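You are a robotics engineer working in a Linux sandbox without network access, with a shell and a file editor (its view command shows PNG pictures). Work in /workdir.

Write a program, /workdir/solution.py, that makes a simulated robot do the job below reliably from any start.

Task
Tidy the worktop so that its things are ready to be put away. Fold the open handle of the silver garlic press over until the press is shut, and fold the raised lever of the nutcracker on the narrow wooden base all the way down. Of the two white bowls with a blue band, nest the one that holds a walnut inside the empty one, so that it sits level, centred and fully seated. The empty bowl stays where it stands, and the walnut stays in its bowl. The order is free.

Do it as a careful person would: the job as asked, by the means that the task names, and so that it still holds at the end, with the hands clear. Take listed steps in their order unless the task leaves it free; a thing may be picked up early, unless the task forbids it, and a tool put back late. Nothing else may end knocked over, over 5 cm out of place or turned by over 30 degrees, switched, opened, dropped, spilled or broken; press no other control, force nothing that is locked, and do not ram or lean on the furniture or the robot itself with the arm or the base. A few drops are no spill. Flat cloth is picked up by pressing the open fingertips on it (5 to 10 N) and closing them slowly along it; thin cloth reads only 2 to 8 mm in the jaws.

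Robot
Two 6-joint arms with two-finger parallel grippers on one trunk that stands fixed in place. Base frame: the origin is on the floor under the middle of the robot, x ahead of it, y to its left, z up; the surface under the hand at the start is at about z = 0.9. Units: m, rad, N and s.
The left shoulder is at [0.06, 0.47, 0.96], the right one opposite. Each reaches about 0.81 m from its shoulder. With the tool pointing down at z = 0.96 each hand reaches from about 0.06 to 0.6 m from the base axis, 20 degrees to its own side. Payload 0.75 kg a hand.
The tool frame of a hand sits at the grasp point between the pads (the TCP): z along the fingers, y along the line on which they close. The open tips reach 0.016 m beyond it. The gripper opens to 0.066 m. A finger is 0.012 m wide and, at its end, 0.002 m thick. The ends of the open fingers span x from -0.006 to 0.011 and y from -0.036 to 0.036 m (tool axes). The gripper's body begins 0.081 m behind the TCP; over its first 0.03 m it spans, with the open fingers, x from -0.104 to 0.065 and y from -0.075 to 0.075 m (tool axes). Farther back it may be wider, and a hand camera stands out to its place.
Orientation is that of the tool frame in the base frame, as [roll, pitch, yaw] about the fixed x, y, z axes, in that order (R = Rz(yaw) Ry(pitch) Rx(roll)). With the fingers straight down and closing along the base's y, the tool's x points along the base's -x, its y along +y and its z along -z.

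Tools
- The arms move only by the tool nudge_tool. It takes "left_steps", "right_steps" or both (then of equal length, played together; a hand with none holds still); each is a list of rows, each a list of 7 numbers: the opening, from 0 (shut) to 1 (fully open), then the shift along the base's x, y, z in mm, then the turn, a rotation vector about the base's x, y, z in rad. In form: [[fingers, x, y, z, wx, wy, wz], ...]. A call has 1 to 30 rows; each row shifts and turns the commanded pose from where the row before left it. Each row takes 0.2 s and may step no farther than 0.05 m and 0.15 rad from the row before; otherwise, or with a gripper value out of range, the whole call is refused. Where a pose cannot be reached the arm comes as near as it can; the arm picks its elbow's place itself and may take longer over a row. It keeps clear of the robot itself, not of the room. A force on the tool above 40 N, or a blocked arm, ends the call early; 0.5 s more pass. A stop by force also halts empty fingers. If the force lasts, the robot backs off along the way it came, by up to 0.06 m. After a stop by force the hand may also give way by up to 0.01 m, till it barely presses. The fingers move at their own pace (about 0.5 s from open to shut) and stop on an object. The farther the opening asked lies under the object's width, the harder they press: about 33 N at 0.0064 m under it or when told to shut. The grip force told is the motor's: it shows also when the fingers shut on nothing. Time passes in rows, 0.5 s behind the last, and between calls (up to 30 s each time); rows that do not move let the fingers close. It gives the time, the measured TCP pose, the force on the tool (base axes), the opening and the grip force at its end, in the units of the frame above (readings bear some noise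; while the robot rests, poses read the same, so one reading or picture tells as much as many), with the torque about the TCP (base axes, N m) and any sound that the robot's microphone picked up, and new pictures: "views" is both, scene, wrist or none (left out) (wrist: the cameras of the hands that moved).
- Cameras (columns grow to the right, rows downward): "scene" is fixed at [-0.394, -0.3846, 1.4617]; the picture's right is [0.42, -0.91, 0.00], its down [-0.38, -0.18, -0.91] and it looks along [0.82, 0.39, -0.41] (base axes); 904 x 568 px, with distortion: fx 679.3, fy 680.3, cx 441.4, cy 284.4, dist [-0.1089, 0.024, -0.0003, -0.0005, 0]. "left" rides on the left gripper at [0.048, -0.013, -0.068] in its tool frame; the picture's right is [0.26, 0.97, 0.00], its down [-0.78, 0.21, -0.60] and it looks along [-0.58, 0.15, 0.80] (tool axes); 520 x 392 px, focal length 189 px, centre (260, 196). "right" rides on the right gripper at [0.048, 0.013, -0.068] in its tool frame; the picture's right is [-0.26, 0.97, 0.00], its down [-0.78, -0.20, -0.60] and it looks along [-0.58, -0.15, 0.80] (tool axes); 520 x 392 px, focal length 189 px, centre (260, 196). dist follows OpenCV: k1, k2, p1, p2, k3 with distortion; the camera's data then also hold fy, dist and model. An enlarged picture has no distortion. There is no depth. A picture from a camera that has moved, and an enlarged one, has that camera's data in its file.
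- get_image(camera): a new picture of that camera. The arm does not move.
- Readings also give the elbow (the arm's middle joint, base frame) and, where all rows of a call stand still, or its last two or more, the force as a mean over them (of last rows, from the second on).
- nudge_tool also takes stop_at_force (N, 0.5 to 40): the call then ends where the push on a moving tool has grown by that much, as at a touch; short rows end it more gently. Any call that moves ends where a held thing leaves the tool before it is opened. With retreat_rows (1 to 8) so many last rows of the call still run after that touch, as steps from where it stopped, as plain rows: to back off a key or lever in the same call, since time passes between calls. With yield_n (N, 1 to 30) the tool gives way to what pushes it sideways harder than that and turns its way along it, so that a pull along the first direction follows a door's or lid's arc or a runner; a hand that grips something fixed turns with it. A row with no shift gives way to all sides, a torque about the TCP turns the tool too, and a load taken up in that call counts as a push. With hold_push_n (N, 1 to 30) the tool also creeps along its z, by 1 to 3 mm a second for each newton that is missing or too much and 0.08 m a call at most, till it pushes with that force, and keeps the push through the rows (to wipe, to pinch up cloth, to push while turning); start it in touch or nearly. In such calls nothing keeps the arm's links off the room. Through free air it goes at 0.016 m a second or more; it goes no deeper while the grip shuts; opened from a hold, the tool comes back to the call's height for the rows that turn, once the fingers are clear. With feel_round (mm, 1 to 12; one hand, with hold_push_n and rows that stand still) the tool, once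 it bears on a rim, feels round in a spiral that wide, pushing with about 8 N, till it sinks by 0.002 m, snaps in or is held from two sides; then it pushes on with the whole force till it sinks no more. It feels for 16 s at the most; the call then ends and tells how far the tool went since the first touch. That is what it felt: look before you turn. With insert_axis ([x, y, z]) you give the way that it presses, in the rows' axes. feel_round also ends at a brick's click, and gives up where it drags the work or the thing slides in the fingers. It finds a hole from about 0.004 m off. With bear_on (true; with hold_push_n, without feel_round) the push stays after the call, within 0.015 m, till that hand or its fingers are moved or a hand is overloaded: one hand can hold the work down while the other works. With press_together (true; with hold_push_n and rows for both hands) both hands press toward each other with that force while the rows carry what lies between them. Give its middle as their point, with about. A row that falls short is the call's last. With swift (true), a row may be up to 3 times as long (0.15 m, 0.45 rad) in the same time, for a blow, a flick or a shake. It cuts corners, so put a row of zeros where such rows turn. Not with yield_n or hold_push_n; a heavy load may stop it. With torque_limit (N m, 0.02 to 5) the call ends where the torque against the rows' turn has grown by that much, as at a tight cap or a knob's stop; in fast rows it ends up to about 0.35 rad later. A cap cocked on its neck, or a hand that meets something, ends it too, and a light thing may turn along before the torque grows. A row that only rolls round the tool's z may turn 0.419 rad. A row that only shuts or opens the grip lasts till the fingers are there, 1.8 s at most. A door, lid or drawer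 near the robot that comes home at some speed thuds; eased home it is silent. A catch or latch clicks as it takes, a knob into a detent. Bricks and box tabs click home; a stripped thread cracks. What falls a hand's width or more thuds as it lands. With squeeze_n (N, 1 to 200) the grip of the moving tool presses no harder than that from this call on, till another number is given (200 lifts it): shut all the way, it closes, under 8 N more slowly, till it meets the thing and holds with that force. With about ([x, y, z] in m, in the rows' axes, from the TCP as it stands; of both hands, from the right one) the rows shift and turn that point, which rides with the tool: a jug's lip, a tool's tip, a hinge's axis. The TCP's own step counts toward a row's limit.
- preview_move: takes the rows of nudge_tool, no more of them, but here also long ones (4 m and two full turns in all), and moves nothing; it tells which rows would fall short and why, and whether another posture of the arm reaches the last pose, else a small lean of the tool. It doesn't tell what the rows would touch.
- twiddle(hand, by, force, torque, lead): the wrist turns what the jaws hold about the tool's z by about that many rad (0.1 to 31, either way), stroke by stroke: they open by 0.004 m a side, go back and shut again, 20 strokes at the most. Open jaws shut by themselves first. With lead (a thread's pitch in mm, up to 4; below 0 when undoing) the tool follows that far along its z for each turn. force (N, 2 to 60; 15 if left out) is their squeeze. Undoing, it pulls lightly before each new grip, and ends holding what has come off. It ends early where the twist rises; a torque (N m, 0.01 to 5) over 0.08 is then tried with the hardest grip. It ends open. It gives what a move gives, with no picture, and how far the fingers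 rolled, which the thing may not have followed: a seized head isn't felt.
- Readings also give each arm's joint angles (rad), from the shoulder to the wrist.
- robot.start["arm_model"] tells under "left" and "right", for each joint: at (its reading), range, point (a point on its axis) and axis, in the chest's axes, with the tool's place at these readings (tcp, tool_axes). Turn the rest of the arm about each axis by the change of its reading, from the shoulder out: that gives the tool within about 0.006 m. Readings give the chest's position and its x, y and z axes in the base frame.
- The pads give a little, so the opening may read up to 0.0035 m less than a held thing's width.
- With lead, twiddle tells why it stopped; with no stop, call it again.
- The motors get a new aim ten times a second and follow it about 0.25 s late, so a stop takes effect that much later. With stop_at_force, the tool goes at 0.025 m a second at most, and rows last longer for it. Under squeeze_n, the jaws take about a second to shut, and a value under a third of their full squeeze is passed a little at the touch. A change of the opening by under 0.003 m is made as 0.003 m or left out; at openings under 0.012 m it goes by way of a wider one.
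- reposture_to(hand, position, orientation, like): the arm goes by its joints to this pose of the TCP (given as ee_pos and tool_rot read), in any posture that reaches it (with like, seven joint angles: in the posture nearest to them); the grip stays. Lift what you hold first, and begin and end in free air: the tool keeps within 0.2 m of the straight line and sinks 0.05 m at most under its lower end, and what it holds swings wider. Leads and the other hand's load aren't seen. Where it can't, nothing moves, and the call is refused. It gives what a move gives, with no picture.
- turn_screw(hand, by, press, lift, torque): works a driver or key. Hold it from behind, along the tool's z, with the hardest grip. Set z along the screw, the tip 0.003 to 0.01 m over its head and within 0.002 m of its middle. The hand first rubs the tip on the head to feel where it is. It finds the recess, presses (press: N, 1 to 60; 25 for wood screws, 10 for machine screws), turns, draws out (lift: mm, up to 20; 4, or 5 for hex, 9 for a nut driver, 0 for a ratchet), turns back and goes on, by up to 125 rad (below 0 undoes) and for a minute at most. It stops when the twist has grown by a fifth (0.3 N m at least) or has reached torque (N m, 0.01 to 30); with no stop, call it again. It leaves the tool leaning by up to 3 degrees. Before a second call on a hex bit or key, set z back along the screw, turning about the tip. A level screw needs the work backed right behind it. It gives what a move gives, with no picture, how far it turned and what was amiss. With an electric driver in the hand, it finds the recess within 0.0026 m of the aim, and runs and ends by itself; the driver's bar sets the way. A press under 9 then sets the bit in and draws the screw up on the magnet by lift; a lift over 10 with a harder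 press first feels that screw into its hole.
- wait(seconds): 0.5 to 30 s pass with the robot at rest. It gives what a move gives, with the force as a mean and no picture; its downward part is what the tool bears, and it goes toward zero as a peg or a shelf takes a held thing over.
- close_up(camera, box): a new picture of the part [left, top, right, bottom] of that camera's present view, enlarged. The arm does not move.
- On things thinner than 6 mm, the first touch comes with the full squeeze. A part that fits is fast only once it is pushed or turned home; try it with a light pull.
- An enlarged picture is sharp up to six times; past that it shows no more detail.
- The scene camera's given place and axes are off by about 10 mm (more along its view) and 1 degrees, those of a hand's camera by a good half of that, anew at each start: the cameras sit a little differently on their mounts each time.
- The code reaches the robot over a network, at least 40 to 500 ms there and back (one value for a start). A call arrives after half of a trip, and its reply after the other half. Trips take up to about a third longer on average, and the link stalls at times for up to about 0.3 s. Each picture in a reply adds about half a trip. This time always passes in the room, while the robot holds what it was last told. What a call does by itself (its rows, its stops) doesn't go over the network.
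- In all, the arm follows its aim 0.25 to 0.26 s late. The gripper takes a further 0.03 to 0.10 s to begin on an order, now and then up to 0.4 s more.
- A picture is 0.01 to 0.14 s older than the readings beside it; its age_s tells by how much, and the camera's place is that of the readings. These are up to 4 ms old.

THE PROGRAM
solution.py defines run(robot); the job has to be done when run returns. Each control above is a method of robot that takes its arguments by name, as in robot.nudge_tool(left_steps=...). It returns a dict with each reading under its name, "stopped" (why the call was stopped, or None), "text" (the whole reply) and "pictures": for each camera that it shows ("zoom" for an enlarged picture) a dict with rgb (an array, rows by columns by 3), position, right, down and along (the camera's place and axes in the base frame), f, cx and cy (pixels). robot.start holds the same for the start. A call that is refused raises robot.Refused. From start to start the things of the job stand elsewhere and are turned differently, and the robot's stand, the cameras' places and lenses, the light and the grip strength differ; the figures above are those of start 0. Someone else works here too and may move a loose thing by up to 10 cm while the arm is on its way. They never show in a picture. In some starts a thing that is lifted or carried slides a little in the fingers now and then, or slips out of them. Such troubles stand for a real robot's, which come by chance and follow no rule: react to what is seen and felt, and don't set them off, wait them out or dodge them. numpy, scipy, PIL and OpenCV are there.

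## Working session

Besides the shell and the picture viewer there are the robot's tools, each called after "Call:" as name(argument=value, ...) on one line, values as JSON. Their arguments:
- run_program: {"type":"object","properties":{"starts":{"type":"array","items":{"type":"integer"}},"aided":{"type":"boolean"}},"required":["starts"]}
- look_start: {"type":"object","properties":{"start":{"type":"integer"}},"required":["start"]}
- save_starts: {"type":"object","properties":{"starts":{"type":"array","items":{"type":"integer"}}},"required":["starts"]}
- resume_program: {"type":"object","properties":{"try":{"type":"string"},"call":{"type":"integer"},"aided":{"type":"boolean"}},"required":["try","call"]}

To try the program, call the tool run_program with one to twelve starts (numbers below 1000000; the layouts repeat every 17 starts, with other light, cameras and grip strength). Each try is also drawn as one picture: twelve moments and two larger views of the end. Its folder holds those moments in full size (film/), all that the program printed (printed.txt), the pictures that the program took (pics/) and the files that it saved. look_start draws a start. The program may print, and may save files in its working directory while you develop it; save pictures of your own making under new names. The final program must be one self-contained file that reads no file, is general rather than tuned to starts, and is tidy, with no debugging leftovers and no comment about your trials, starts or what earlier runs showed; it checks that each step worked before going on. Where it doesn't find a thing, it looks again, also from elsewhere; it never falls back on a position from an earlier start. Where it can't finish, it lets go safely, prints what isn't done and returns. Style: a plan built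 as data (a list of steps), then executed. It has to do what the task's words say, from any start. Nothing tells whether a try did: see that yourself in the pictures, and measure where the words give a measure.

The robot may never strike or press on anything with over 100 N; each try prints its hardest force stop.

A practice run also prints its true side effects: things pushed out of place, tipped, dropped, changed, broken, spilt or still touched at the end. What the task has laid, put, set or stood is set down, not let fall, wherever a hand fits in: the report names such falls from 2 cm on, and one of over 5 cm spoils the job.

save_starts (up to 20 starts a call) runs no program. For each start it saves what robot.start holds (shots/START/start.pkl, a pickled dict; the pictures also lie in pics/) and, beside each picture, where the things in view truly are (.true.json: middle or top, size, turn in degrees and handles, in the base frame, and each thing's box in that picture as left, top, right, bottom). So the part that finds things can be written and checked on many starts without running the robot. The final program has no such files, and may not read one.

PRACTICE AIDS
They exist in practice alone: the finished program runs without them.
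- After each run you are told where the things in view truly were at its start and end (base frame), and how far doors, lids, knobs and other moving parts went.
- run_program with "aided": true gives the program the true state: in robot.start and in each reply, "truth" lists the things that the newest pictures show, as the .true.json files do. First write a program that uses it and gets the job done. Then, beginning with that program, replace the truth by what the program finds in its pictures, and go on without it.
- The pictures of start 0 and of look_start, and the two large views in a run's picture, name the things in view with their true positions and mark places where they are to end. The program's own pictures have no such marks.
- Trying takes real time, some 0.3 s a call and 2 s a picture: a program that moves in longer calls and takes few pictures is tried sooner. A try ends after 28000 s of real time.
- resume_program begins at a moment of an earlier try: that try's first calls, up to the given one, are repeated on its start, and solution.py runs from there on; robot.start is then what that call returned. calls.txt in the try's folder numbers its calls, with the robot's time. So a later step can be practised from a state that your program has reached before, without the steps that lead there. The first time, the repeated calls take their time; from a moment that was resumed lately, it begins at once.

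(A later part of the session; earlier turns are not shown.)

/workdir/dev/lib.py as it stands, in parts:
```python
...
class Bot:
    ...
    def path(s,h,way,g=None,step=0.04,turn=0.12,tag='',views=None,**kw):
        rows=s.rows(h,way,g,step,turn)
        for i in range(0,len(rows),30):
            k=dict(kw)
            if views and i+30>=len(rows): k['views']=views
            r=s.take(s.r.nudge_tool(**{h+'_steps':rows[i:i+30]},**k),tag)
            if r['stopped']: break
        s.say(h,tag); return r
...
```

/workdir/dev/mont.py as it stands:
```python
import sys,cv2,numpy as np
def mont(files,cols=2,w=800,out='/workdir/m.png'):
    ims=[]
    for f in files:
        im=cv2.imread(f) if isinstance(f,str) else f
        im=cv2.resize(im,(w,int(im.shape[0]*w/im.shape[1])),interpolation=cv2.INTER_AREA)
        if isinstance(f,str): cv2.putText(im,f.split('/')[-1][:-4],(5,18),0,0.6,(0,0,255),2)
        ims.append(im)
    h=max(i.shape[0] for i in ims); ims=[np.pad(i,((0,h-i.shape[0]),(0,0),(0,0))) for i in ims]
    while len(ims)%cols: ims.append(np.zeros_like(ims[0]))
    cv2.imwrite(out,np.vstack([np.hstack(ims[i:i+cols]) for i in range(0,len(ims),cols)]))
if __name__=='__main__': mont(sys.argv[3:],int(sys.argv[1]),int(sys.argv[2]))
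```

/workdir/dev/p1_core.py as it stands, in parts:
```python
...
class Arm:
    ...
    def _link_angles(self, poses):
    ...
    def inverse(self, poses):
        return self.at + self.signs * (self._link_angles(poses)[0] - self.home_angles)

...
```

Call:
run_program(starts=[104,107], aided=true)

```text
start 104: the program ran to its end; ended at 266 s after 168 calls; force stops 1, the hardest at 40 N; side effects: none; picture: runs/012_start104/film.png
truly, at the start (base frame, m): garlic press handle middle [0.44, 0.047, 0.966], turned to 150.0 degrees (shut 0.0, open 150.0); nutcracker lever middle [0.658, -0.257, 1.105], turned to -79.9 degrees (shut -80.0, open 7.0); bowl middle [0.377, -0.192, 0.935], turned -90.0 degrees; coffee mill crank middle [0.66, -0.452, 1.103], turned to 0.0 degrees (shut 0.0, open 360.0); walnut middle [0.376, -0.203, 0.918], turned -91.0 degrees; garlic press middle [0.44, 0.192, 0.914], turned -90.0 degrees; sponge middle [0.48, -0.78, 0.916]; lever nutcracker middle [0.58, -0.257, 0.936], turned -90.0 degrees
truly, at the end (base frame, m): garlic press handle middle [0.436, 0.178, 0.931], turned to -0.0 degrees (shut 0.0, open 150.0); nutcracker lever middle [0.539, -0.257, 0.945], turned to 7.0 degrees (shut -80.0, open 7.0); bowl middle [0.66, -0.045, 0.953], turned -108.0 degrees; coffee mill crank middle [0.66, -0.452, 1.103], turned to 0.0 degrees (shut 0.0, open 360.0); garlic press middle [0.435, 0.192, 0.914], turned -85.0 degrees; lever nutcracker middle [0.58, -0.257, 0.936], turned -90.0 degrees; sponge middle [0.48, -0.78, 0.916]
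truly, parts that move: garlic press handle turns from 0 (shut) to 150 (open) degrees: 150 at the start, -0 to 150 on the way, -0 at the end; nutcracker lever turns from -80 (shut) to 7 (open) degrees: -79.9 at the start, -79.9 to 7 on the way, 7 at the end; coffee mill crank turns from 0 (shut) to 360 (open) degrees: 0 at the start, 0 to 0 on the way, 0 at the end; top linen drawer slides from 0 (shut) to 400 (open) mm: 0 at the start, 0 to 0 on the way, 0 at the end; coffee mill drawer slides from 0 (shut) to 75 (open) mm: 0 at the start, 0 to 0 on the way, 0 at the end; pepper mill top turns from 0 (shut) to 360 (open) degrees: -0 at the start, -0 to -0 on the way, -0 at the end; salt mill top turns from 0 (shut) to 360 (open) degrees: -0 at the start, -0 to -0 on the way, -0 at the end; kitchen scale tare button slides from 0 (shut) to 2 (open) mm: -0 at the start, -0 to -0 on the way, -0 at the end
SETBACK stopped in row 3 (right hand): the force on the tool passed its limit at 40 N (the readings are from after the stop); the commanded pose is now the measured one

start 107: the program ran to its end; ended at 289 s after 185 calls; force stops 0; side effects: none; picture: runs/012_start107/film.png
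truly, at the start (base frame, m): garlic press handle middle [0.39, 0.077, 0.966], turned to 150.0 degrees (shut 0.0, open 150.0); nutcracker lever middle [0.608, -0.227, 1.105], turned to -79.9 degrees (shut -80.0, open 7.0); bowl middle [0.327, -0.162, 0.935], turned -90.0 degrees; coffee mill crank middle [0.61, -0.402, 1.103], turned to 0.0 degrees (shut 0.0, open 360.0); garlic press middle [0.39, 0.222, 0.914], turned -90.0 degrees; sponge middle [0.43, -0.73, 0.916]; walnut middle [0.326, -0.173, 0.918], turned -91.0 degrees; kitchen scale tare button middle [0.564, -0.645, 0.919], slid to -0.0 (shut 0.0, open 0.002); lever nutcracker middle [0.53, -0.227, 0.936], turned -90.0 degrees; coffee mill middle [0.68, -0.39, 0.99], turned -80.0 degrees; orange half middle [0.615, 0.665, 0.931], turned -50.0 degrees; coffee mill drawer middle [0.67, -0.392, 0.929], slid to 0.0 (shut 0.0, open 0.075); kitchen scale middle [0.65, -0.59, 0.909], turned -90.0 degrees
truly, at the end (base frame, m): garlic press handle middle [0.389, 0.208, 0.931], turned to -0.0 degrees (shut 0.0, open 150.0); nutcracker lever middle [0.489, -0.227, 0.945], turned to 7.0 degrees (shut -80.0, open 7.0); bowl middle [0.5, -0.006, 0.953], turned -102.0 degrees; coffee mill crank middle [0.61, -0.402, 1.103], turned to 0.0 degrees (shut 0.0, open 360.0); garlic press middle [0.389, 0.222, 0.914], turned -88.0 degrees; sponge middle [0.43, -0.73, 0.916]; kitchen scale tare button middle [0.564, -0.645, 0.919], slid to -0.0 (shut 0.0, open 0.002); lever nutcracker middle [0.53, -0.227, 0.936], turned -90.0 degrees; orange half middle [0.615, 0.665, 0.931], turned -50.0 degrees; coffee mill middle [0.68, -0.39, 0.99], turned -80.0 degrees
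truly, parts that move: garlic press handle turns from 0 (shut) to 150 (open) degrees: 150 at the start, -0 to 150 on the way, -0 at the end; nutcracker lever turns from -80 (shut) to 7 (open) degrees: -79.9 at the start, -79.9 to 7 on the way, 7 at the end; coffee mill crank turns from 0 (shut) to 360 (open) degrees: 0 at the start, 0 to 0 on the way, 0 at the end; kitchen scale tare button slides from 0 (shut) to 2 (open) mm: -0 at the start, -0 to -0 on the way, -0 at the end; coffee mill drawer slides from 0 (shut) to 75 (open) mm: 0 at the start, 0 to 0 on the way, 0 at the end; pepper mill top turns from 0 (shut) to 360 (open) degrees: -0 at the start, -0 to -0 on the way, -0 at the end; top linen drawer slides from 0 (shut) to 400 (open) mm: 0 at the start, 0 to 0 on the way, 0 at the end
```

```bash
cd /workdir; for r in 104 107; do grep -v '^   ' runs/012_start$r/log.txt; done; tail -22 runs/012_start104/calls.txt
```

```text
walnut [0.0, np.float32(0.52863246)]
right [[ 0.565  0.76  -0.321]
 [ 0.65  -0.258  1.157]] [[ 0.12   0.765 -0.633]
 [ 0.479 -0.264  0.949]] [np.float64(1.0), np.float64(0.025602636021945138)]
confirm nutcracker [ 0.678 -0.263  3.132  1.413] [ 0.678 -0.264  3.131  1.407] share 0.70 moved 1.3
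confirm nutcracker [ 0.679 -0.264  3.125  1.406] [ 0.678 -0.264  3.131  1.407] share 0.50 moved 1.1
[11, 3, 2, 2, 1, 3, 1, 2, 1, 1, 1, 1, 2, 3, 9, 5, 1, 2, 1, 3, 3] 0.0292
end -6.772081022663264
left [[ 0.764 -0.417 -0.492]
 [ 0.446 -0.014  0.991]] [[ 0.766 -0.004 -0.643]
 [ 0.439  0.233  0.939]] [np.float64(0.8641966397216787), np.float64(0.020671964294240563)]
confirm garlic press [0.439 0.104 1.562 2.627] [0.44  0.103 1.566 2.63 ] share 0.74 moved 1.2
confirm garlic press [0.441 0.104 1.575 2.653] [0.44  0.103 1.566 2.63 ] share 0.45 moved 1.7
[12, 7, 2, 2, 1, 1, 1, 1, 1, 1, 1, 2, 2, 1, 2, 1, 2, 1, 1, 1, 1, 1, 2, 1, 1, 2, 4, 7, 3, 1, 2, 1, 1, 0] 0.022
end 2.1273558466227454
right [np.float64(0.5673810992804701), np.float64(0.03339585610942935), array([170., -15., -50.])]
confirm bowl with the walnut [ 0.373 -0.197  0.971  0.004 -0.004] [ 0.374 -0.196  0.972  0.006 -0.001] share 0.97 moved 0.7
own [-0.685 -0.065  0.061] [ 0.632 -0.205] 0.55 w 0.0301
own [ 0.024 -0.32   3.161] [ 0.263 -2.268] 0.69 w 0.0049
own [-3.928 -1.495  0.101] [-2.284 -0.072] 0.72 w 0.0047
own [-0.447  0.077  0.223] [-1.044 -0.339] 0.23 w 0.0047
own [-2.124 -1.331 -1.354] [-1.939  1.058] 0.73 w 0.0047
own [-2.636 -0.753 -1.26 ] [-1.74   1.245] 0.73 w 0.0047
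watch [ 0.653 -0.06   1.042 -0.014 -0.065] vs expected [-1.66  -5.349  2.55 ] [-0.517 -4.064] 0.97 w 0.0047 empty [ 0.658 -0.052  0.971] 0.97 rel [-4.777 -7.71  70.473]
watch [ 0.66  -0.052  1.05   0.006 -0.012] vs expected [ 0.549 -1.017  0.004] [ 0.043 -0.295] 0.97 w 0.0047 empty [ 0.658 -0.052  0.971] 0.98 rel [ 2.499 -0.099 78.652]
SETBACK stopped in row 3 (right hand): the force on the tool passed its limit at 40 N (the readings are from after the stop); the commanded pose is now the measured one
walnut [0.0, np.float32(0.5610028)]
right [[ 0.415  0.765 -0.492]
 [ 0.61  -0.217  1.155]] [[ 0.113  0.766 -0.633]
 [ 0.441 -0.225  0.949]] [np.float64(1.0), np.float64(0.025578799074637754)]
confirm nutcracker [ 0.64  -0.224  3.14   1.402] [ 0.641 -0.224  3.139  1.397] share 0.64 moved 1.0
confirm nutcracker [ 0.642 -0.225  3.137  1.394] [ 0.641 -0.224  3.139  1.397] share 0.54 moved 0.9
[15, 2, 1, 2, 0, 1, 1, 1, 1, 1, 1, 3, 2, 3, 9, 2, 2, 0, 1, 2] 0.0291
end -6.674181714606668
left [[ 0.771 -0.31  -0.557]
 [ 0.404  0.031  0.992]] [[ 0.766  0.011 -0.643]
 [ 0.392  0.276  0.939]] [np.float64(0.9882817416613467), np.float64(0.020671964294240563)]
confirm garlic press [0.394 0.144 1.59  2.617] [0.396 0.146 1.586 2.615] share 0.76 moved 3.2
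confirm garlic press [0.394 0.144 1.598 2.63 ] [0.396 0.146 1.586 2.615] share 0.50 moved 3.4
[12, 2, 3, 3, 2, 1, 1, 2, 1, 1, 2, 1, 2, 1, 1, 1, 1, 2, 1, 1, 1, 1, 1, 1, 2, 2, 2, 5, 1, 1, 1, 2, 1, 1] 0.0221
end -2.0668661466694807
right [np.float64(1.0), np.float64(0.04739295129341532), array([180.,   0., -30.])]
confirm bowl with the walnut [ 0.332 -0.156  0.97   0.003 -0.005] [ 0.332 -0.158  0.971 -0.001  0.001] share 1.00 moved 1.7
own [ 0.586  1.223 -0.803] [-0.514 -0.141] 0.67 w 0.0299
own [-0.231 -0.859 -0.332] [ 1.102 -1.257] 0.74 w 0.0057
own [-1.264 -1.903 -1.729] [2.971 1.02 ] 0.63 w 0.0055
own [ 0.066 -2.306 -3.827] [1.598 1.932] 0.71 w 0.0055
own [-2.896 -4.2   -1.815] [0.826 3.75 ] 0.73 w 0.0057
watch [ 0.503  0.006  1.048 -0.014  0.09 ] vs expected [-7.994  9.34   2.526] [-0.724  5.236] 0.89 w 0.0057 empty [0.504 0.    0.972] 0.97 rel [-1.368  6.003 76.156]
watch [ 0.515 -0.006  1.023 -0.008 -0.002] vs expected [ 7.971 -9.134 -4.759] [ 0.764 -1.948] 0.99 w 0.0057 empty [ 0.506 -0.002  0.972] 0.96 rel [ 9.372 -4.003 50.073]
watch [ 0.508 -0.005  1.028 -0.015 -0.004] vs expected [ 0.315 -0.525 -0.195] [ 0.148 -0.278] 0.97 w 0.0057 empty [0.504 0.    0.972] 0.96 rel [ 3.582 -5.037 55.839]
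watch [ 0.505  0.001  1.029  0.004 -0.001] vs expected [-0.769  1.045  0.158] [-0.139  0.496] 0.97 w 0.0057 empty [0.504 0.    0.973] 0.96 rel [ 0.383  0.777 56.382]
watch [ 0.504 -0.     1.014  0.006  0.004] vs expected [ 0.077 -0.008 -0.464] [0.048 0.047] 0.99 w 0.0057 empty [0.504 0.    0.973] 0.96 rel [-0.817 -0.774 41.195]
watch [ 0.504 -0.001  1.008  0.004 -0.006] vs expected [ 0.414 -0.836 -0.127] [ 0.068 -0.146] 1.00 w 0.0057 empty [0.504 0.001 0.973] 0.96 rel [-0.483 -1.961 35.119]
watch [ 0.504 -0.001  1.006  0.01  -0.01 ] vs expected [-0.21  -0.243 -0.2  ] [ 0.003 -0.   ] 0.99 w 0.0057 empty [0.504 0.001 0.973] 0.98 rel [-0.102 -1.365 32.988]
watch [ 0.504  0.001  1.005  0.015 -0.01 ] vs expected [ 0.465  0.45  -0.06 ] [-0.011  0.069] 0.99 w 0.0057 empty [0.505 0.001 0.973] 0.96 rel [-0.904  0.274 31.859]
watch [ 0.505 -0.001  0.998  0.002 -0.001] vs expected [-0.279 -0.617 -0.212] [-0.244  0.229] 1.00 w 0.0057 empty [0.505 0.001 0.973] 0.96 rel [-0.044 -1.253 24.757]
watch [ 0.506  0.001  0.997 -0.007 -0.012] vs expected [-0.057 -0.137  0.286] [-1.094 -0.174] 0.99 w 0.0057 empty [0.506 0.002 0.973] 0.96 rel [-0.201 -0.902 24.628]
watch [ 0.504  0.003  0.998 -0.028 -0.034] vs expected [-0.477 -0.845  1.731] [-2.299 -1.384] 0.99 w 0.0057 empty [0.505 0.004 0.973] 0.98 rel [-0.396 -0.531 25.429]
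own [ 0.766 -2.192 -1.323] [ 1.831 -1.104] 0.72 w 0.0057
watch [ 0.508  0.     0.989 -0.019  0.001] vs expected [ 3.748 -1.74   3.616] [1.658 1.588] 0.96 w 0.0148 empty [0.507 0.002 0.973] 0.92 rel [ 0.849 -1.987 16.002]
watch [ 0.505  0.001  0.989 -0.015  0.003] vs expected [-1.562 -1.308 -1.821] [-0.833  0.196] 0.97 w 0.066 empty [0.505 0.002 0.972] 0.96 rel [ 0.373 -1.39  16.312]
147 232.8 s nudge_tool
148 234.2 s nudge_tool
149 235.6 s nudge_tool
150 237.0 s nudge_tool
151 237.1 s get_image
152 238.6 s nudge_tool
153 240.0 s nudge_tool
154 241.4 s nudge_tool
155 242.8 s nudge_tool
156 242.8 s get_image
157 244.3 s nudge_tool
158 244.4 s get_image
159 245.8 s nudge_tool
160 245.9 s get_image
161 247.5 s nudge_tool
162 248.3 s nudge_tool
163 249.7 s nudge_tool
164 250.9 s nudge_tool
165 252.3 s nudge_tool
166 257.1 s nudge_tool
167 263.7 s nudge_tool
168 265.7 s nudge_tool
```

```bash
cd /workdir; ls runs/012_start107/pics/*.png | tail -18 | tr '\n' ' '; python3 - <<'E'
import glob,cv2,sys
sys.path.insert(0,'dev'); from mont import mont
f=sorted(glob.glob('runs/012_start107/pics/*left.png'))[-13:]
ims=[]
for k in (0,1,4,6,8,10,11,12):
    im=cv2.imread(f[k]); ims.append(im)
mont([f[0],f[10]],2,780,'m1.png')
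E
```

```text
runs/012_start107/pics/166_right.png runs/012_start107/pics/168_right.png runs/012_start107/pics/174_right.png runs/012_start107/pics/179_right.png runs/012_start107/pics/182_left.png runs/012_start107/pics/184_left.png runs/012_start107/pics/187_left.png runs/012_start107/pics/189_left.png runs/012_start107/pics/191_left.png runs/012_start107/pics/193_left.png runs/012_start107/pics/195_left.png runs/012_start107/pics/197_left.png runs/012_start107/pics/199_left.png runs/012_start107/pics/201_left.png runs/012_start107/pics/204_left.png runs/012_start107/pics/205_right.png runs/012_start107/pics/207_left.png runs/012_start107/pics/212_left.png 
```

View /workdir/m1.png

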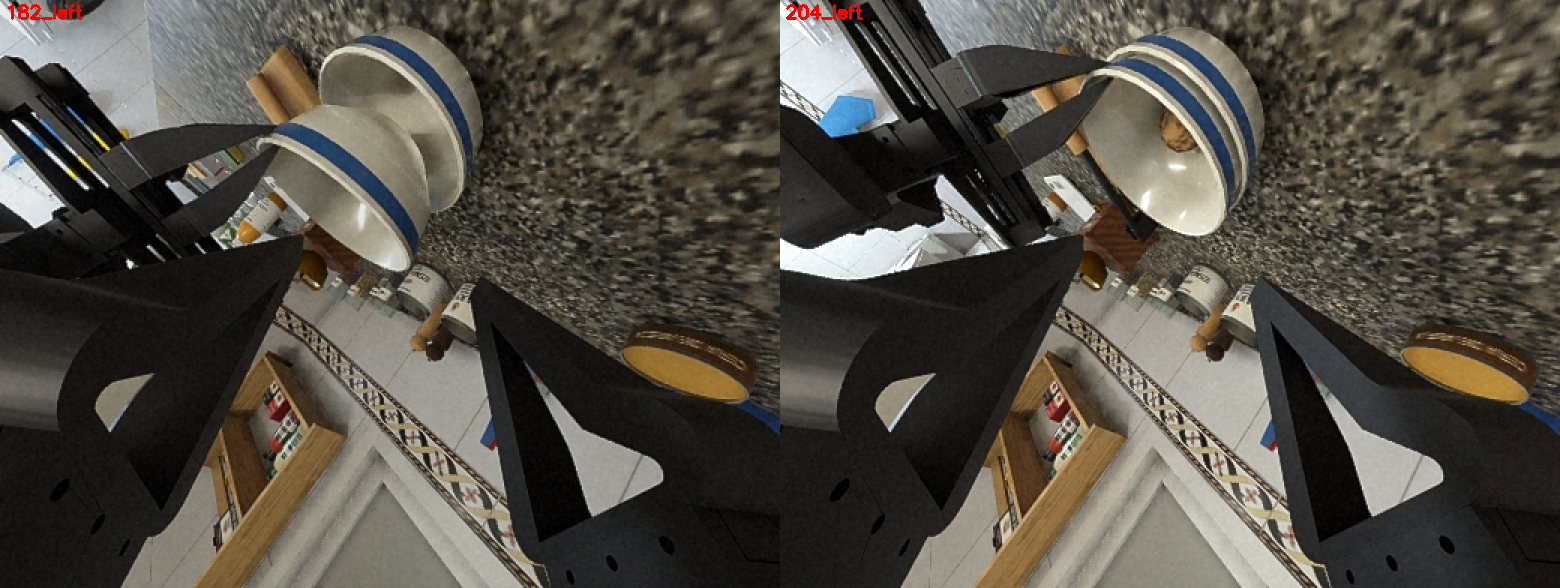

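```bash
cd /workdir; sed -n 150,185p runs/012_start107/calls.txt | tr '\n' ';'; cp solution.py dev/driver.py; cat > solution.py <<'E'
import numpy as np
np.set_printoptions(precision=1,suppress=True,linewidth=170)
def run(robot):
    r=robot.start; p0=np.array(r['right_ee_pos']); q0=np.array(r['right_joint angles'])
    for k in range(16):
        r=robot.nudge_tool(right_steps=[[0,0,0,-4,0,0,0],[0]*7])
        print(4*k+4,(np.array(r['right_ee_pos'])-p0)*1000,np.delete(np.array(r['right_joint angles'])-q0,2)*1000,r['right_contact_force'],r['stopped'] or '')
        if r['stopped']: break
        if k in (7,11,15): robot.close_up(camera='left',box=[170,0,350,170])
E
```

```text
150 249.4 s nudge_tool;151 249.6 s get_image;152 251.3 s nudge_tool;153 252.7 s nudge_tool;154 252.9 s get_image;155 254.6 s nudge_tool;156 254.7 s get_image;157 256.2 s nudge_tool;158 256.4 s get_image;159 257.6 s nudge_tool;160 257.8 s get_image;161 259.4 s nudge_tool;162 259.6 s get_image;163 260.9 s nudge_tool;164 261.0 s get_image;165 262.3 s nudge_tool;166 262.5 s get_image;167 263.8 s nudge_tool;168 263.9 s get_image;169 265.3 s nudge_tool;170 265.5 s get_image;171 266.7 s nudge_tool;172 266.9 s get_image;173 268.2 s nudge_tool;174 268.3 s get_image;175 268.7 s get_image;176 269.9 s nudge_tool;177 270.0 s get_image;178 271.5 s nudge_tool;179 273.0 s nudge_tool;180 274.6 s nudge_tool;181 275.9 s nudge_tool;182 276.1 s get_image;183 280.5 s nudge_tool;184 287.2 s nudge_tool;185 288.7 s nudge_tool;
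```

Call:
resume_program(try="runs/012_start107", call=160)

```text
start 107: the program ran to its end; ended at 276 s after 19 calls; force stops 0; side effects: mixing bowl is still touched; picture: runs/013_start107/film.png
truly, at the start (base frame, m): garlic press handle middle [0.39, 0.077, 0.966], turned to 150.0 degrees (shut 0.0, open 150.0); nutcracker lever middle [0.608, -0.227, 1.105], turned to -79.9 degrees (shut -80.0, open 7.0); bowl middle [0.327, -0.162, 0.935], turned -90.0 degrees; coffee mill crank middle [0.61, -0.402, 1.103], turned to 0.0 degrees (shut 0.0, open 360.0); garlic press middle [0.39, 0.222, 0.914], turned -90.0 degrees; sponge middle [0.43, -0.73, 0.916]; walnut middle [0.326, -0.173, 0.918], turned -91.0 degrees; kitchen scale tare button middle [0.564, -0.645, 0.919], slid to -0.0 (shut 0.0, open 0.002); lever nutcracker middle [0.53, -0.227, 0.936], turned -90.0 degrees; coffee mill middle [0.68, -0.39, 0.99], turned -80.0 degrees; orange half middle [0.615, 0.665, 0.931], turned -50.0 degrees; coffee mill drawer middle [0.67, -0.392, 0.929], slid to 0.0 (shut 0.0, open 0.075); kitchen scale middle [0.65, -0.59, 0.909], turned -90.0 degrees
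truly, at the end (base frame, m): garlic press handle middle [0.389, 0.208, 0.931], turned to -0.0 degrees (shut 0.0, open 150.0); nutcracker lever middle [0.489, -0.227, 0.945], turned to 7.0 degrees (shut -80.0, open 7.0); bowl middle [0.5, -0.009, 0.961], turned -95.0 degrees; walnut middle [0.499, -0.019, 0.943], turned -94.0 degrees; bowl middle [0.5, -0.009, 0.936], turned -163.0 degrees; garlic press middle [0.389, 0.222, 0.914], turned -88.0 degrees; lever nutcracker middle [0.53, -0.227, 0.936], turned -90.0 degrees; waxing pad middle [0.73, 0.35, 0.915]; wax tin middle [0.83, 0.173, 0.915], turned -90.0 degrees; wide brush middle [0.858, 0.033, 1.011], turned -90.0 degrees; narrow brush middle [0.882, 0.033, 1.011], turned -90.0 degrees; brush jar middle [0.87, 0.033, 0.955], turned -90.0 degrees; open varnish tin middle [0.85, -0.097, 0.942], turned -80.0 degrees; coffee mill crank middle [0.61, -0.402, 1.103], turned to 0.0 degrees (shut 0.0, open 360.0)
truly, parts that move: garlic press handle turns from 0 (shut) to 150 (open) degrees: 150 at the start, -0 to 150 on the way, -0 at the end; nutcracker lever turns from -80 (shut) to 7 (open) degrees: -79.9 at the start, -79.9 to 7 on the way, 7 at the end; coffee mill crank turns from 0 (shut) to 360 (open) degrees: 0 at the start, 0 to 0 on the way, 0 at the end; kitchen scale tare button slides from 0 (shut) to 2 (open) mm: -0 at the start, -0 to -0 on the way, -0 at the end; coffee mill drawer slides from 0 (shut) to 75 (open) mm: 0 at the start, 0 to 0 on the way, 0 at the end; pepper mill top turns from 0 (shut) to 360 (open) degrees: -0 at the start, -0 to -0 on the way, -0 at the end
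4 [-0.1  0.2 -3.4] [  0.   0.  13.   0. -14.   0.] [18.7, 20.4, 2.7] 
8 [-0.4 -0.2 -6.8] [  0.  -2.  26.   2. -26.   0.] [18.0, 19.7, 2.8] 
12 [ -0.5  -0.4 -11.5] [  0.  -3.  42.   4. -42.   0.] [18.1, 20.9, 2.1] 
16 [ -1.1  -0.5 -14.4] [  1.  -3.  54.   4. -54.   0.] [16.6, 19.1, 2.1] 
20 [ -1.6  -0.5 -17.9] [  1.  -5.  68.   5. -66.  -4.] [16.8, 19.1, 1.1] 
24 [ -2.   -1.1 -21.8] [  1.  -5.  82.   5. -80.  -5.] [16.9, 19.6, 1.7] 
28 [ -1.6  -0.6 -22.6] [  1.  -5.  88.   7. -89.  -7.] [14.9, 17.1, 2.4] 
32 [ -1.7  -0.7 -25.9] [   1.   -7.  100.    9. -103.   -9.] [13.5, 15.5, 1.2] 
36 [ -1.8  -0.4 -28.9] [   1.   -7.  112.    9. -118.  -12.] [15.3, 17.3, 1.6] 
40 [ -2.1  -0.3 -31.3] [   1.   -9.  122.   11. -131.  -18.] [15.1, 17.0, 2.8] 
44 [ -1.9   0.  -32.1] [   1.  -10.  131.   12. -143.  -19.] [14.8, 18.4, 5.0] 
48 [ -1.9   0.4 -32.3] [   1.  -14.  140.   16. -157.  -21.] [13.7, 16.5, 6.6] 
52 [ -2.6   0.4 -32.6] [   3.  -17.  150.   16. -171.  -21.] [13.1, 15.2, 6.8] 
56 [ -2.8   0.4 -32.8] [   3.  -21.  159.   18. -181.  -25.] [10.5, 13.3, 8.6] 
60 [ -2.9   0.4 -32.8] [   3.  -24.  170.   19. -193.  -28.] [10.1, 12.4, 10.4] 
64 [ -2.8   0.6 -32.8] [   3.  -28.  177.   21. -206.  -32.] [8.4, 11.7, 11.7]
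```

```bash
cd /workdir; ls runs/013_start107/pics; python3 dev/mont.py 2 800 $(ls runs/013_start107/pics/*zoom*.png | sed -n '1p;3p')
```

```text
190_left.json
190_left.png
199_zoom.json
199_zoom.png
205_zoom.json
205_zoom.png
210_zoom.json
210_zoom.png
```

View /workdir/m.png

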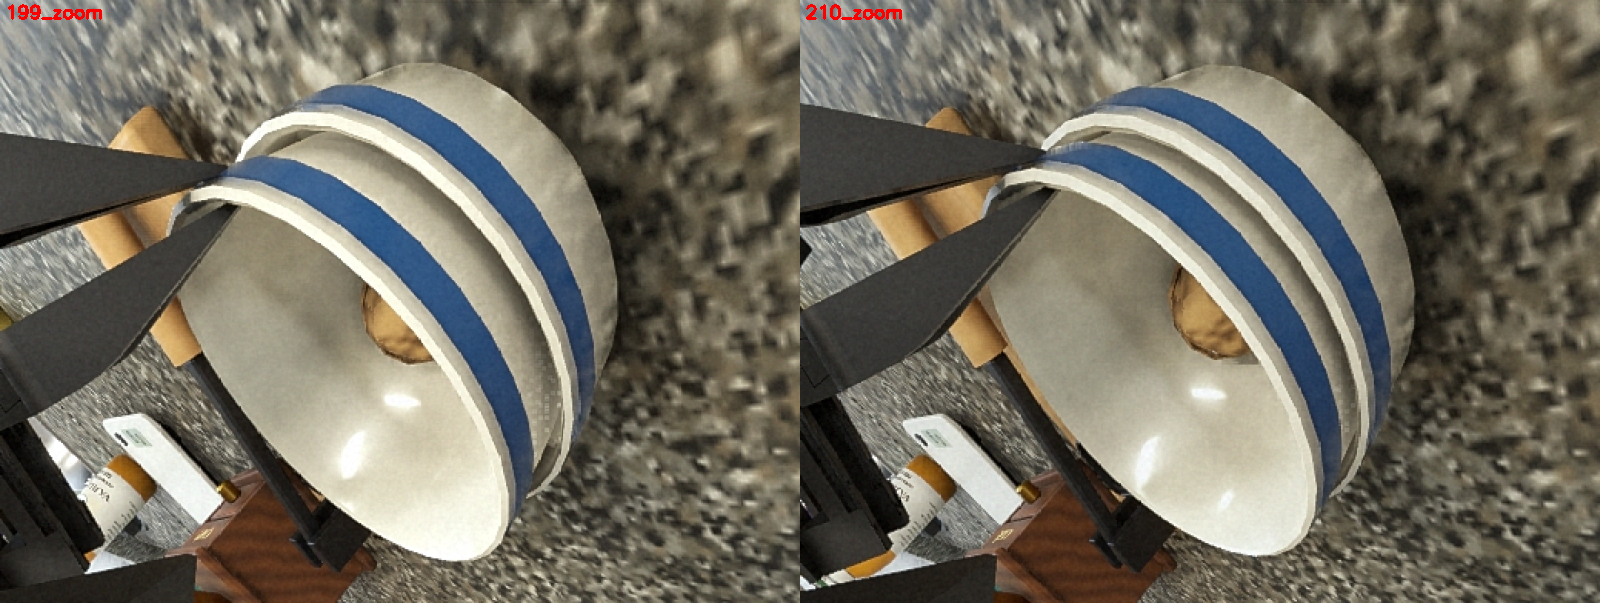

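```bash
cd /workdir; cp dev/driver.py solution.py; python3 - <<'E'
s=open('solution.py').read()
s=s.replace("def run(robot):\n","""import pickle
REC=[]
_old=Arm._play
def _play(self,rows,**o):
    try: _old(self,rows,**o)
    finally: REC.append(dict(side=self.side,cmd=self.inverse(self.command),read=self.inverse(self.read_pose),q=self.joints,f=self.reply[self.side+'_contact_force'],span=self._link_angles(self.read_pose)[1],stop=self.reply['stopped'],n=len(rows),w=self.width))
Arm._play=_play
def run(robot):
""")
s+="    pickle.dump(REC,open('rec.pkl','wb'))\n"
open('solution.py','w').write(s)
E
```

```text
(no output)
```

Call:
run_program(starts=[118,111,103], aided=true)

```text
start 118: the program ran to its end; ended at 353 s after 199 calls; force stops 0; side effects: none; picture: runs/014_start118/film.png
truly, at the start (base frame, m): garlic press handle middle [0.39, 0.135, 0.966], turned to 150.0 degrees (shut 0.0, open 150.0); nutcracker lever middle [0.608, -0.169, 1.105], turned to -79.9 degrees (shut -80.0, open 7.0); bowl middle [0.327, -0.104, 0.935], turned -90.0 degrees; garlic press middle [0.39, 0.28, 0.914], turned -90.0 degrees; coffee mill crank middle [0.61, -0.352, 1.103], turned to 0.0 degrees (shut 0.0, open 360.0); sponge middle [0.43, -0.68, 0.916]; kitchen scale tare button middle [0.564, -0.595, 0.919], slid to -0.0 (shut 0.0, open 0.002); kitchen scale middle [0.65, -0.54, 0.909], turned -90.0 degrees; coffee mill middle [0.68, -0.34, 0.99], turned -80.0 degrees
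truly, at the end (base frame, m): garlic press handle middle [0.389, 0.266, 0.931], turned to -0.0 degrees (shut 0.0, open 150.0); nutcracker lever middle [0.489, -0.169, 0.945], turned to 7.0 degrees (shut -80.0, open 7.0); bowl middle [0.684, 0.093, 0.953], turned -96.0 degrees; coffee mill crank middle [0.62, -0.354, 1.103], turned to -2.4 degrees (shut 0.0, open 360.0); garlic press middle [0.389, 0.28, 0.914], turned -89.0 degrees; sponge middle [0.43, -0.68, 0.916]; kitchen scale tare button middle [0.564, -0.595, 0.919], slid to -0.0 (shut 0.0, open 0.002); washing-up liquid bottle flip cap middle [0.629, -0.74, 1.107], turned to -0.0 degrees (shut 0.0, open 140.0); kitchen scale middle [0.65, -0.54, 0.909], turned -90.0 degrees; lever nutcracker middle [0.53, -0.169, 0.936], turned -90.0 degrees; coffee mill middle [0.689, -0.339, 0.99], turned -80.0 degrees
truly, parts that move: garlic press handle turns from 0 (shut) to 150 (open) degrees: 150 at the start, -0 to 150 on the way, -0 at the end; nutcracker lever turns from -80 (shut) to 7 (open) degrees: -79.9 at the start, -79.9 to 7 on the way, 7 at the end; coffee mill crank turns from 0 (shut) to 360 (open) degrees: 0 at the start, -2.4 to 0 on the way, -2.4 at the end; kitchen scale tare button slides from 0 (shut) to 2 (open) mm: -0 at the start, -0 to -0 on the way, -0 at the end; top linen drawer slides from 0 (shut) to 400 (open) mm: 0 at the start, 0 to 0 on the way, 0 at the end; coffee mill drawer slides from 0 (shut) to 75 (open) mm: 0 at the start, 0 to 0 on the way, 0 at the end; pepper mill top turns from 0 (shut) to 360 (open) degrees: -0 at the start, -0 to -0 on the way, -0 at the end; washing-up liquid bottle flip cap turns from 0 (shut) to 140 (open) degrees: -0 at the start, -0 to -0 on the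 way, -0 at the end

start 111: the program ran to its end; ended at 298 s after 195 calls; force stops 0; side effects: none; picture: runs/014_start111/film.png
truly, at the start (base frame, m): garlic press handle middle [0.372, 0.134, 0.966], turned to 150.0 degrees (shut 0.0, open 150.0); nutcracker lever middle [0.59, -0.17, 1.105], turned to -79.9 degrees (shut -80.0, open 7.0); bowl middle [0.309, -0.105, 0.935], turned -90.0 degrees; coffee mill crank middle [0.61, -0.402, 1.103], turned to 0.0 degrees (shut 0.0, open 360.0); garlic press middle [0.372, 0.279, 0.914], turned -90.0 degrees; sponge middle [0.43, -0.73, 0.916]; kitchen scale tare button middle [0.564, -0.645, 0.919], slid to -0.0 (shut 0.0, open 0.002); coffee mill middle [0.68, -0.39, 0.99], turned -80.0 degrees; coffee mill drawer middle [0.67, -0.392, 0.929], slid to 0.0 (shut 0.0, open 0.075); lever nutcracker middle [0.512, -0.17, 0.936], turned -90.0 degrees; kitchen scale middle [0.65, -0.59, 0.909], turned -90.0 degrees
truly, at the end (base frame, m): garlic press handle middle [0.371, 0.265, 0.931], turned to -0.0 degrees (shut 0.0, open 150.0); nutcracker lever middle [0.471, -0.17, 0.945], turned to 7.0 degrees (shut -80.0, open 7.0); bowl middle [0.646, 0.064, 0.953], turned -103.0 degrees; coffee mill crank middle [0.61, -0.402, 1.103], turned to 0.0 degrees (shut 0.0, open 360.0); garlic press middle [0.371, 0.279, 0.914], turned -89.0 degrees; sponge middle [0.43, -0.73, 0.916]; kitchen scale tare button middle [0.564, -0.645, 0.919], slid to -0.0 (shut 0.0, open 0.002); coffee mill middle [0.68, -0.39, 0.99], turned -80.0 degrees; coffee mill drawer middle [0.67, -0.392, 0.929], slid to 0.0 (shut 0.0, open 0.075); kitchen scale middle [0.65, -0.59, 0.909], turned -90.0 degrees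; lever nutcracker middle [0.512, -0.17, 0.936], turned -90.0 degrees
truly, parts that move: garlic press handle turns from 0 (shut) to 150 (open) degrees: 150 at the start, -0 to 150 on the way, -0 at the end; nutcracker lever turns from -80 (shut) to 7 (open) degrees: -79.9 at the start, -79.9 to 7 on the way, 7 at the end; coffee mill crank turns from 0 (shut) to 360 (open) degrees: 0 at the start, 0 to 0 on the way, 0 at the end; kitchen scale tare button slides from 0 (shut) to 2 (open) mm: -0 at the start, -0 to -0 on the way, -0 at the end; coffee mill drawer slides from 0 (shut) to 75 (open) mm: 0 at the start, 0 to 0 on the way, 0 at the end; top linen drawer slides from 0 (shut) to 400 (open) mm: 0 at the start, 0 to 0 on the way, 0 at the end; pepper mill top turns from 0 (shut) to 360 (open) degrees: -0 at the start, -0 to -0 on the way, -0 at the end

start 103: the program ran to its end; ended at 245 s after 148 calls; force stops 0; side effects: none; picture: runs/014_start103/film.png
truly, at the start (base frame, m): garlic press handle middle [0.49, -0.012, 0.966], turned to 150.0 degrees (shut 0.0, open 150.0); nutcracker lever middle [0.708, -0.316, 1.105], turned to -79.9 degrees (shut -80.0, open 7.0); bowl middle [0.427, -0.251, 0.935], turned -90.0 degrees; walnut middle [0.426, -0.262, 0.918], turned -91.0 degrees; coffee mill crank middle [0.71, -0.502, 1.103], turned to 0.0 degrees (shut 0.0, open 360.0); lever nutcracker middle [0.63, -0.316, 0.936], turned -90.0 degrees
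truly, at the end (base frame, m): garlic press handle middle [0.49, -0.012, 0.966], turned to 150.0 degrees (shut 0.0, open 150.0); nutcracker lever middle [0.589, -0.316, 0.945], turned to 7.0 degrees (shut -80.0, open 7.0); bowl middle [0.669, -0.144, 0.96], turned -89.0 degrees; coffee mill crank middle [0.71, -0.502, 1.103], turned to 0.0 degrees (shut 0.0, open 360.0); lever nutcracker middle [0.63, -0.316, 0.936], turned -90.0 degrees
truly, parts that move: garlic press handle turns from 0 (shut) to 150 (open) degrees: 150 at the start, 150 to 150 on the way, 150 at the end; nutcracker lever turns from -80 (shut) to 7 (open) degrees: -79.9 at the start, -79.9 to 7 on the way, 7 at the end; coffee mill crank turns from 0 (shut) to 360 (open) degrees: 0 at the start, 0 to 0 on the way, 0 at the end; top linen drawer slides from 0 (shut) to 400 (open) mm: 0 at the start, 0 to 0 on the way, 0 at the end; coffee mill drawer slides from 0 (shut) to 75 (open) mm: 0 at the start, 0 to 0 on the way, 0 at the end; kitchen scale tare button slides from 0 (shut) to 2 (open) mm: -0 at the start, -0 to -0 on the way, -0 at the end; pepper mill top turns from 0 (shut) to 360 (open) degrees: -0 at the start, -0 to -0 on the way, -0 at the end; salt mill top turns from 0 (shut) to 360 (open) degrees: -0 at the start, -0 to -0 on the way, -0 at the end
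SETBACK the garlic press no longer shows where it was
```

```bash
cd /workdir; grep -v '^   ' runs/014_start103/log.txt | cut -c1-200; grep -v '^   \|^own\|^watch' runs/014_start118/log.txt;  grep '^watch' runs/014_start118/log.txt | cut -d' ' -f7- | sed 's/.*vs exp//'
```

```text
walnut [0.0, np.float32(0.57986504)]
right [[ 0.639  0.769 -0.   ]
 [ 0.71  -0.307  1.159]] [[ 0.108  0.767 -0.633]
 [ 0.538 -0.316  0.949]] [np.float64(1.0), np.float64(0.025556801248711715)]
confirm nutcracker [ 0.738 -0.313  3.142  1.4  ] [ 0.738 -0.313  3.146  1.403] share 0.85 moved 0.8
confirm nutcracker [ 0.737 -0.314  3.146  1.401] [ 0.738 -0.313  3.146  1.403] share 0.70 moved 2.0
[25, 3, 2, 1, 1, 3, 3, 0, 1, 1, 1, 2, 7, 7, 6, 2, 2, 5, 1, 3, 1] 0.0291
end -7.06810552312732
left [[ 0.648 -0.485 -0.587]
 [ 0.5   -0.067  0.991]] [[ 0.644 -0.126 -0.754]
 [ 0.49   0.18   0.939]] [np.float64(0.704358315038385), np.float64(0.021405541899988494)]
confirm garlic press [0.495 0.048 1.58  2.636] [0.493 0.049 1.582 2.622] share 0.60 moved 2.1
confirm garlic press [0.495 0.048 1.581 2.644] [0.493 0.049 1.582 2.622] share 0.34 moved 2.7
SETBACK the garlic press no longer shows where it was
right [np.float64(1.0), np.float64(0.03291531395654008), array([250.,   0.,  50.])]
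confirm bowl with the walnut [ 0.43  -0.25   0.97   0.005 -0.006] [ 0.431 -0.249  0.97   0.003 -0.002] share 1.00 moved 0.9
own [-1.856  1.82   0.882] [-0.028 -0.496] 0.71 w 0.03
own [-1.617 -2.269  3.69 ] [ 2.137 -1.317] 0.63 w 0.0048
own [-1.985 -1.173  0.147] [2.529 2.273] 0.27 w 0.0045
own [-1.114 -1.637  3.825] [ 2.616 -1.757] 0.77 w 0.0048
own [-0.37  -0.612  3.557] [ 2.67  -1.666] 0.68 w 0.0048
watch [ 0.669 -0.153  1.045  0.016 -0.039] vs expected [ 0.979 -9.518  0.507] [ 1.043 -2.229] 0.93 w 0.0048 empty [ 0.669 -0.146  0.969] 0.95 rel [ 0.295 -7.528 75.935]
watch [ 0.672 -0.149  1.048  0.003 -0.004] vs expected [ 0.219 -0.275 -0.63 ] [-0.137 -0.029] 0.94 w 0.0048 empty [ 0.669 -0.145  0.969] 0.97 rel [ 3.026 -3.767 78.121]
watch [ 0.671 -0.147  1.035  0.001 -0.005] vs expected [ 0.635 -0.971 -0.898] [ 0.014 -0.337] 0.90 w 0.0048 empty [ 0.669 -0.145  0.97 ] 0.97 rel [ 2.204 -1.686 65.34 ]
watch [ 0.665 -0.139  1.021  0.007  0.016] vs expected [-3.693  5.472  2.338] [0.335 0.682] 0.95 w 0.0048 empty [ 0.669 -0.145  0.97 ] 0.96 rel [-4.278  6.033 50.947]
watch [ 0.667 -0.143  1.009  0.002  0.001] vs expected [-0.776  0.937  0.624] [0.135 0.303] 0.95 w 0.0045 empty [ 0.669 -0.145  0.97 ] 0.96 rel [-1.268  1.799 39.181]
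watch [ 0.668 -0.144  1.004  0.003 -0.003] vs expected [ 0.111 -0.175 -0.141] [ 0.001 -0.216] 0.96 w 0.0045 empty [ 0.669 -0.145  0.97 ] 0.96 rel [-0.561  0.372 33.879]
watch [ 0.668 -0.144  0.999  0.    -0.003] vs expected [-0.484  0.952  0.705] [0.082 0.048] 0.95 w 0.0045 empty [ 0.669 -0.145  0.97 ] 0.94 rel [-1.02   0.172 29.024]
watch [ 0.669 -0.145  0.994  0.003 -0.011] vs expected [ 0.189 -0.463 -0.259] [ 0.141 -0.203] 0.93 w 0.0045 empty [ 0.67  -0.144  0.97 ] 0.96 rel [-0.287 -1.214 23.984]
watch [ 0.67  -0.145  0.994  0.005 -0.01 ] vs expected [-0.077  0.258  0.187] [0.082 0.03 ] 0.93 w 0.0045 empty [ 0.67  -0.144  0.97 ] 0.96 rel [-0.382 -1.136 23.946]
watch [ 0.67  -0.145  0.994  0.003 -0.012] vs expected [ 0.035 -0.544 -0.231] [ 0.054 -0.121] 0.95 w 0.0045 empty [ 0.67  -0.143  0.97 ] 0.96 rel [-0.186 -1.748 23.5  ]
watch [ 0.671 -0.144  0.994  0.001 -0.009] vs expected [-0.008  0.463  0.066] [-0.092  0.175] 0.96 w 0.0045 empty [ 0.671 -0.142  0.97 ] 0.96 rel [ 0.082 -1.778 23.313]
own [-3.055 -0.8    3.121] [0.793 0.703] 0.75 w 0.0045
watch [ 0.671 -0.144  0.994 -0.    -0.013] vs expected [ 0.024 -0.18   0.599] [-0.043 -0.129] 0.94 w 0.0147 empty [ 0.671 -0.143  0.97 ] 0.94 rel [-0.312 -1.114 24.019]
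watch [ 0.671 -0.145  0.994 -0.002 -0.015] vs expected [ 0.231 -2.163  5.356] [-0.113 -0.879] 0.96 w 0.066 empty [ 0.671 -0.143  0.97 ] 0.96 rel [ 0.02  -2.125 23.307]
walnut [0.0, np.float32(0.5533545)]
right [[ 0.498  0.762 -0.413]
 [ 0.605 -0.17   1.156]] [[ 0.118  0.765 -0.633]
 [ 0.436 -0.177  0.949]] [np.float64(1.0), np.float64(0.025562367182047803)]
confirm nutcracker [ 0.637 -0.176  3.133  1.392] [ 0.636 -0.176  3.134  1.396] share 0.79 moved 1.5
confirm nutcracker [ 0.636 -0.177  3.133  1.4  ] [ 0.636 -0.176  3.134  1.396] share 0.58 moved 0.4
[14, 3, 3, 2, 1, 3, 1, 1, 1, 1, 1, 2, 5, 6, 9, 2, 0, 1, 1, 3] 0.0289
end -7.0199296624681535
left [[ 0.767  0.491 -0.413]
 [ 0.402  0.082  0.992]] [[ 0.766  0.11  -0.633]
 [ 0.394  0.321  0.939]] [np.float64(0.841592474996361), np.float64(0.020173506517736)]
confirm garlic press [0.395 0.192 1.575 2.619] [0.396 0.192 1.569 2.625] share 0.73 moved 1.1
confirm garlic press [0.394 0.189 1.569 2.602] [0.396 0.192 1.569 2.625] share 0.68 moved 3.5
[2, 1, 1, 1, 1, 1, 2, 0, 1, 1, 2, 2, 1, 1, 1, 2, 1, 2, 1, 2, 1, 2, 1, 2, 1, 1, 1, 2, 1, 3, 2, 3, 3, 2] 0.022
end 2.401512793252802
left [np.float64(0.3374888659073816), np.float64(0.03377264783141217), array([ 90.,   0., -50.])]
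confirm bowl with the walnut [ 0.329 -0.107  0.972 -0.003  0.002] [ 0.329 -0.108  0.971 -0.002  0.005] share 0.97 moved 1.4
ected [-4.459  7.478 -2.338] [ 1.298 -0.669] 0.97 w 0.0055 empty [0.687 0.089 0.971] 0.95 rel [-4.647  4.884 66.383]
ected [ 0.094  2.752 -1.365] [ 0.249 -0.113] 1.00 w 0.0055 empty [0.687 0.089 0.971] 0.96 rel [ 1.631 -0.247 77.585]
ected [-0.837 -3.123  2.037] [0.024 0.521] 0.99 w 0.0055 empty [0.687 0.088 0.971] 0.97 rel [ 0.062 -2.203 57.139]
ected [-1.271 -1.987  0.309] [0.192 0.429] 0.91 w 0.0055 empty [0.687 0.088 0.972] 0.97 rel [ 0.106 -2.058 37.698]
ected [0.427 0.246 1.   ] [ 0.108 -0.221] 0.95 w 0.0055 empty [0.687 0.088 0.972] 0.96 rel [ 1.053  0.837 30.489]
ected [ 0.247  0.66  -0.194] [0.172 0.054] 0.94 w 0.0055 empty [0.687 0.088 0.972] 0.96 rel [ 0.277  1.535 30.959]
ected [-0.772 -1.064 -0.717] [-0.392  0.085] 0.96 w 0.0055 empty [0.687 0.088 0.972] 0.96 rel [ 0.111  1.427 26.899]
ected [0.441 0.141 0.662] [ 0.21  -0.016] 0.94 w 0.0055 empty [0.687 0.088 0.972] 0.96 rel [-0.008  0.902 29.325]
ected [-0.608 -1.208  1.003] [-0.043  0.21 ] 0.96 w 0.0055 empty [0.686 0.087 0.972] 0.96 rel [-0.2    0.25  23.433]
ected [ 0.026  0.216 -0.294] [-0.016 -0.025] 0.95 w 0.0055 empty [0.686 0.087 0.972] 0.96 rel [-0.042  0.635 22.736]
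ected [-0.055 -0.193  0.158] [0.162 0.105] 0.98 w 0.0055 empty [0.686 0.087 0.972] 0.96 rel [-0.087  0.682 21.989]
ected [ 0.52   1.454 -5.64 ] [0.848 0.326] 0.92 w 0.0144 empty [0.686 0.087 0.972] 0.96 rel [ 0.297  1.817 16.14 ]
ected [ 0.711  2.407 -2.561] [0.088 0.415] 0.97 w 0.066 empty [0.686 0.087 0.972] 0.96 rel [ 0.817  2.432 15.414]
```

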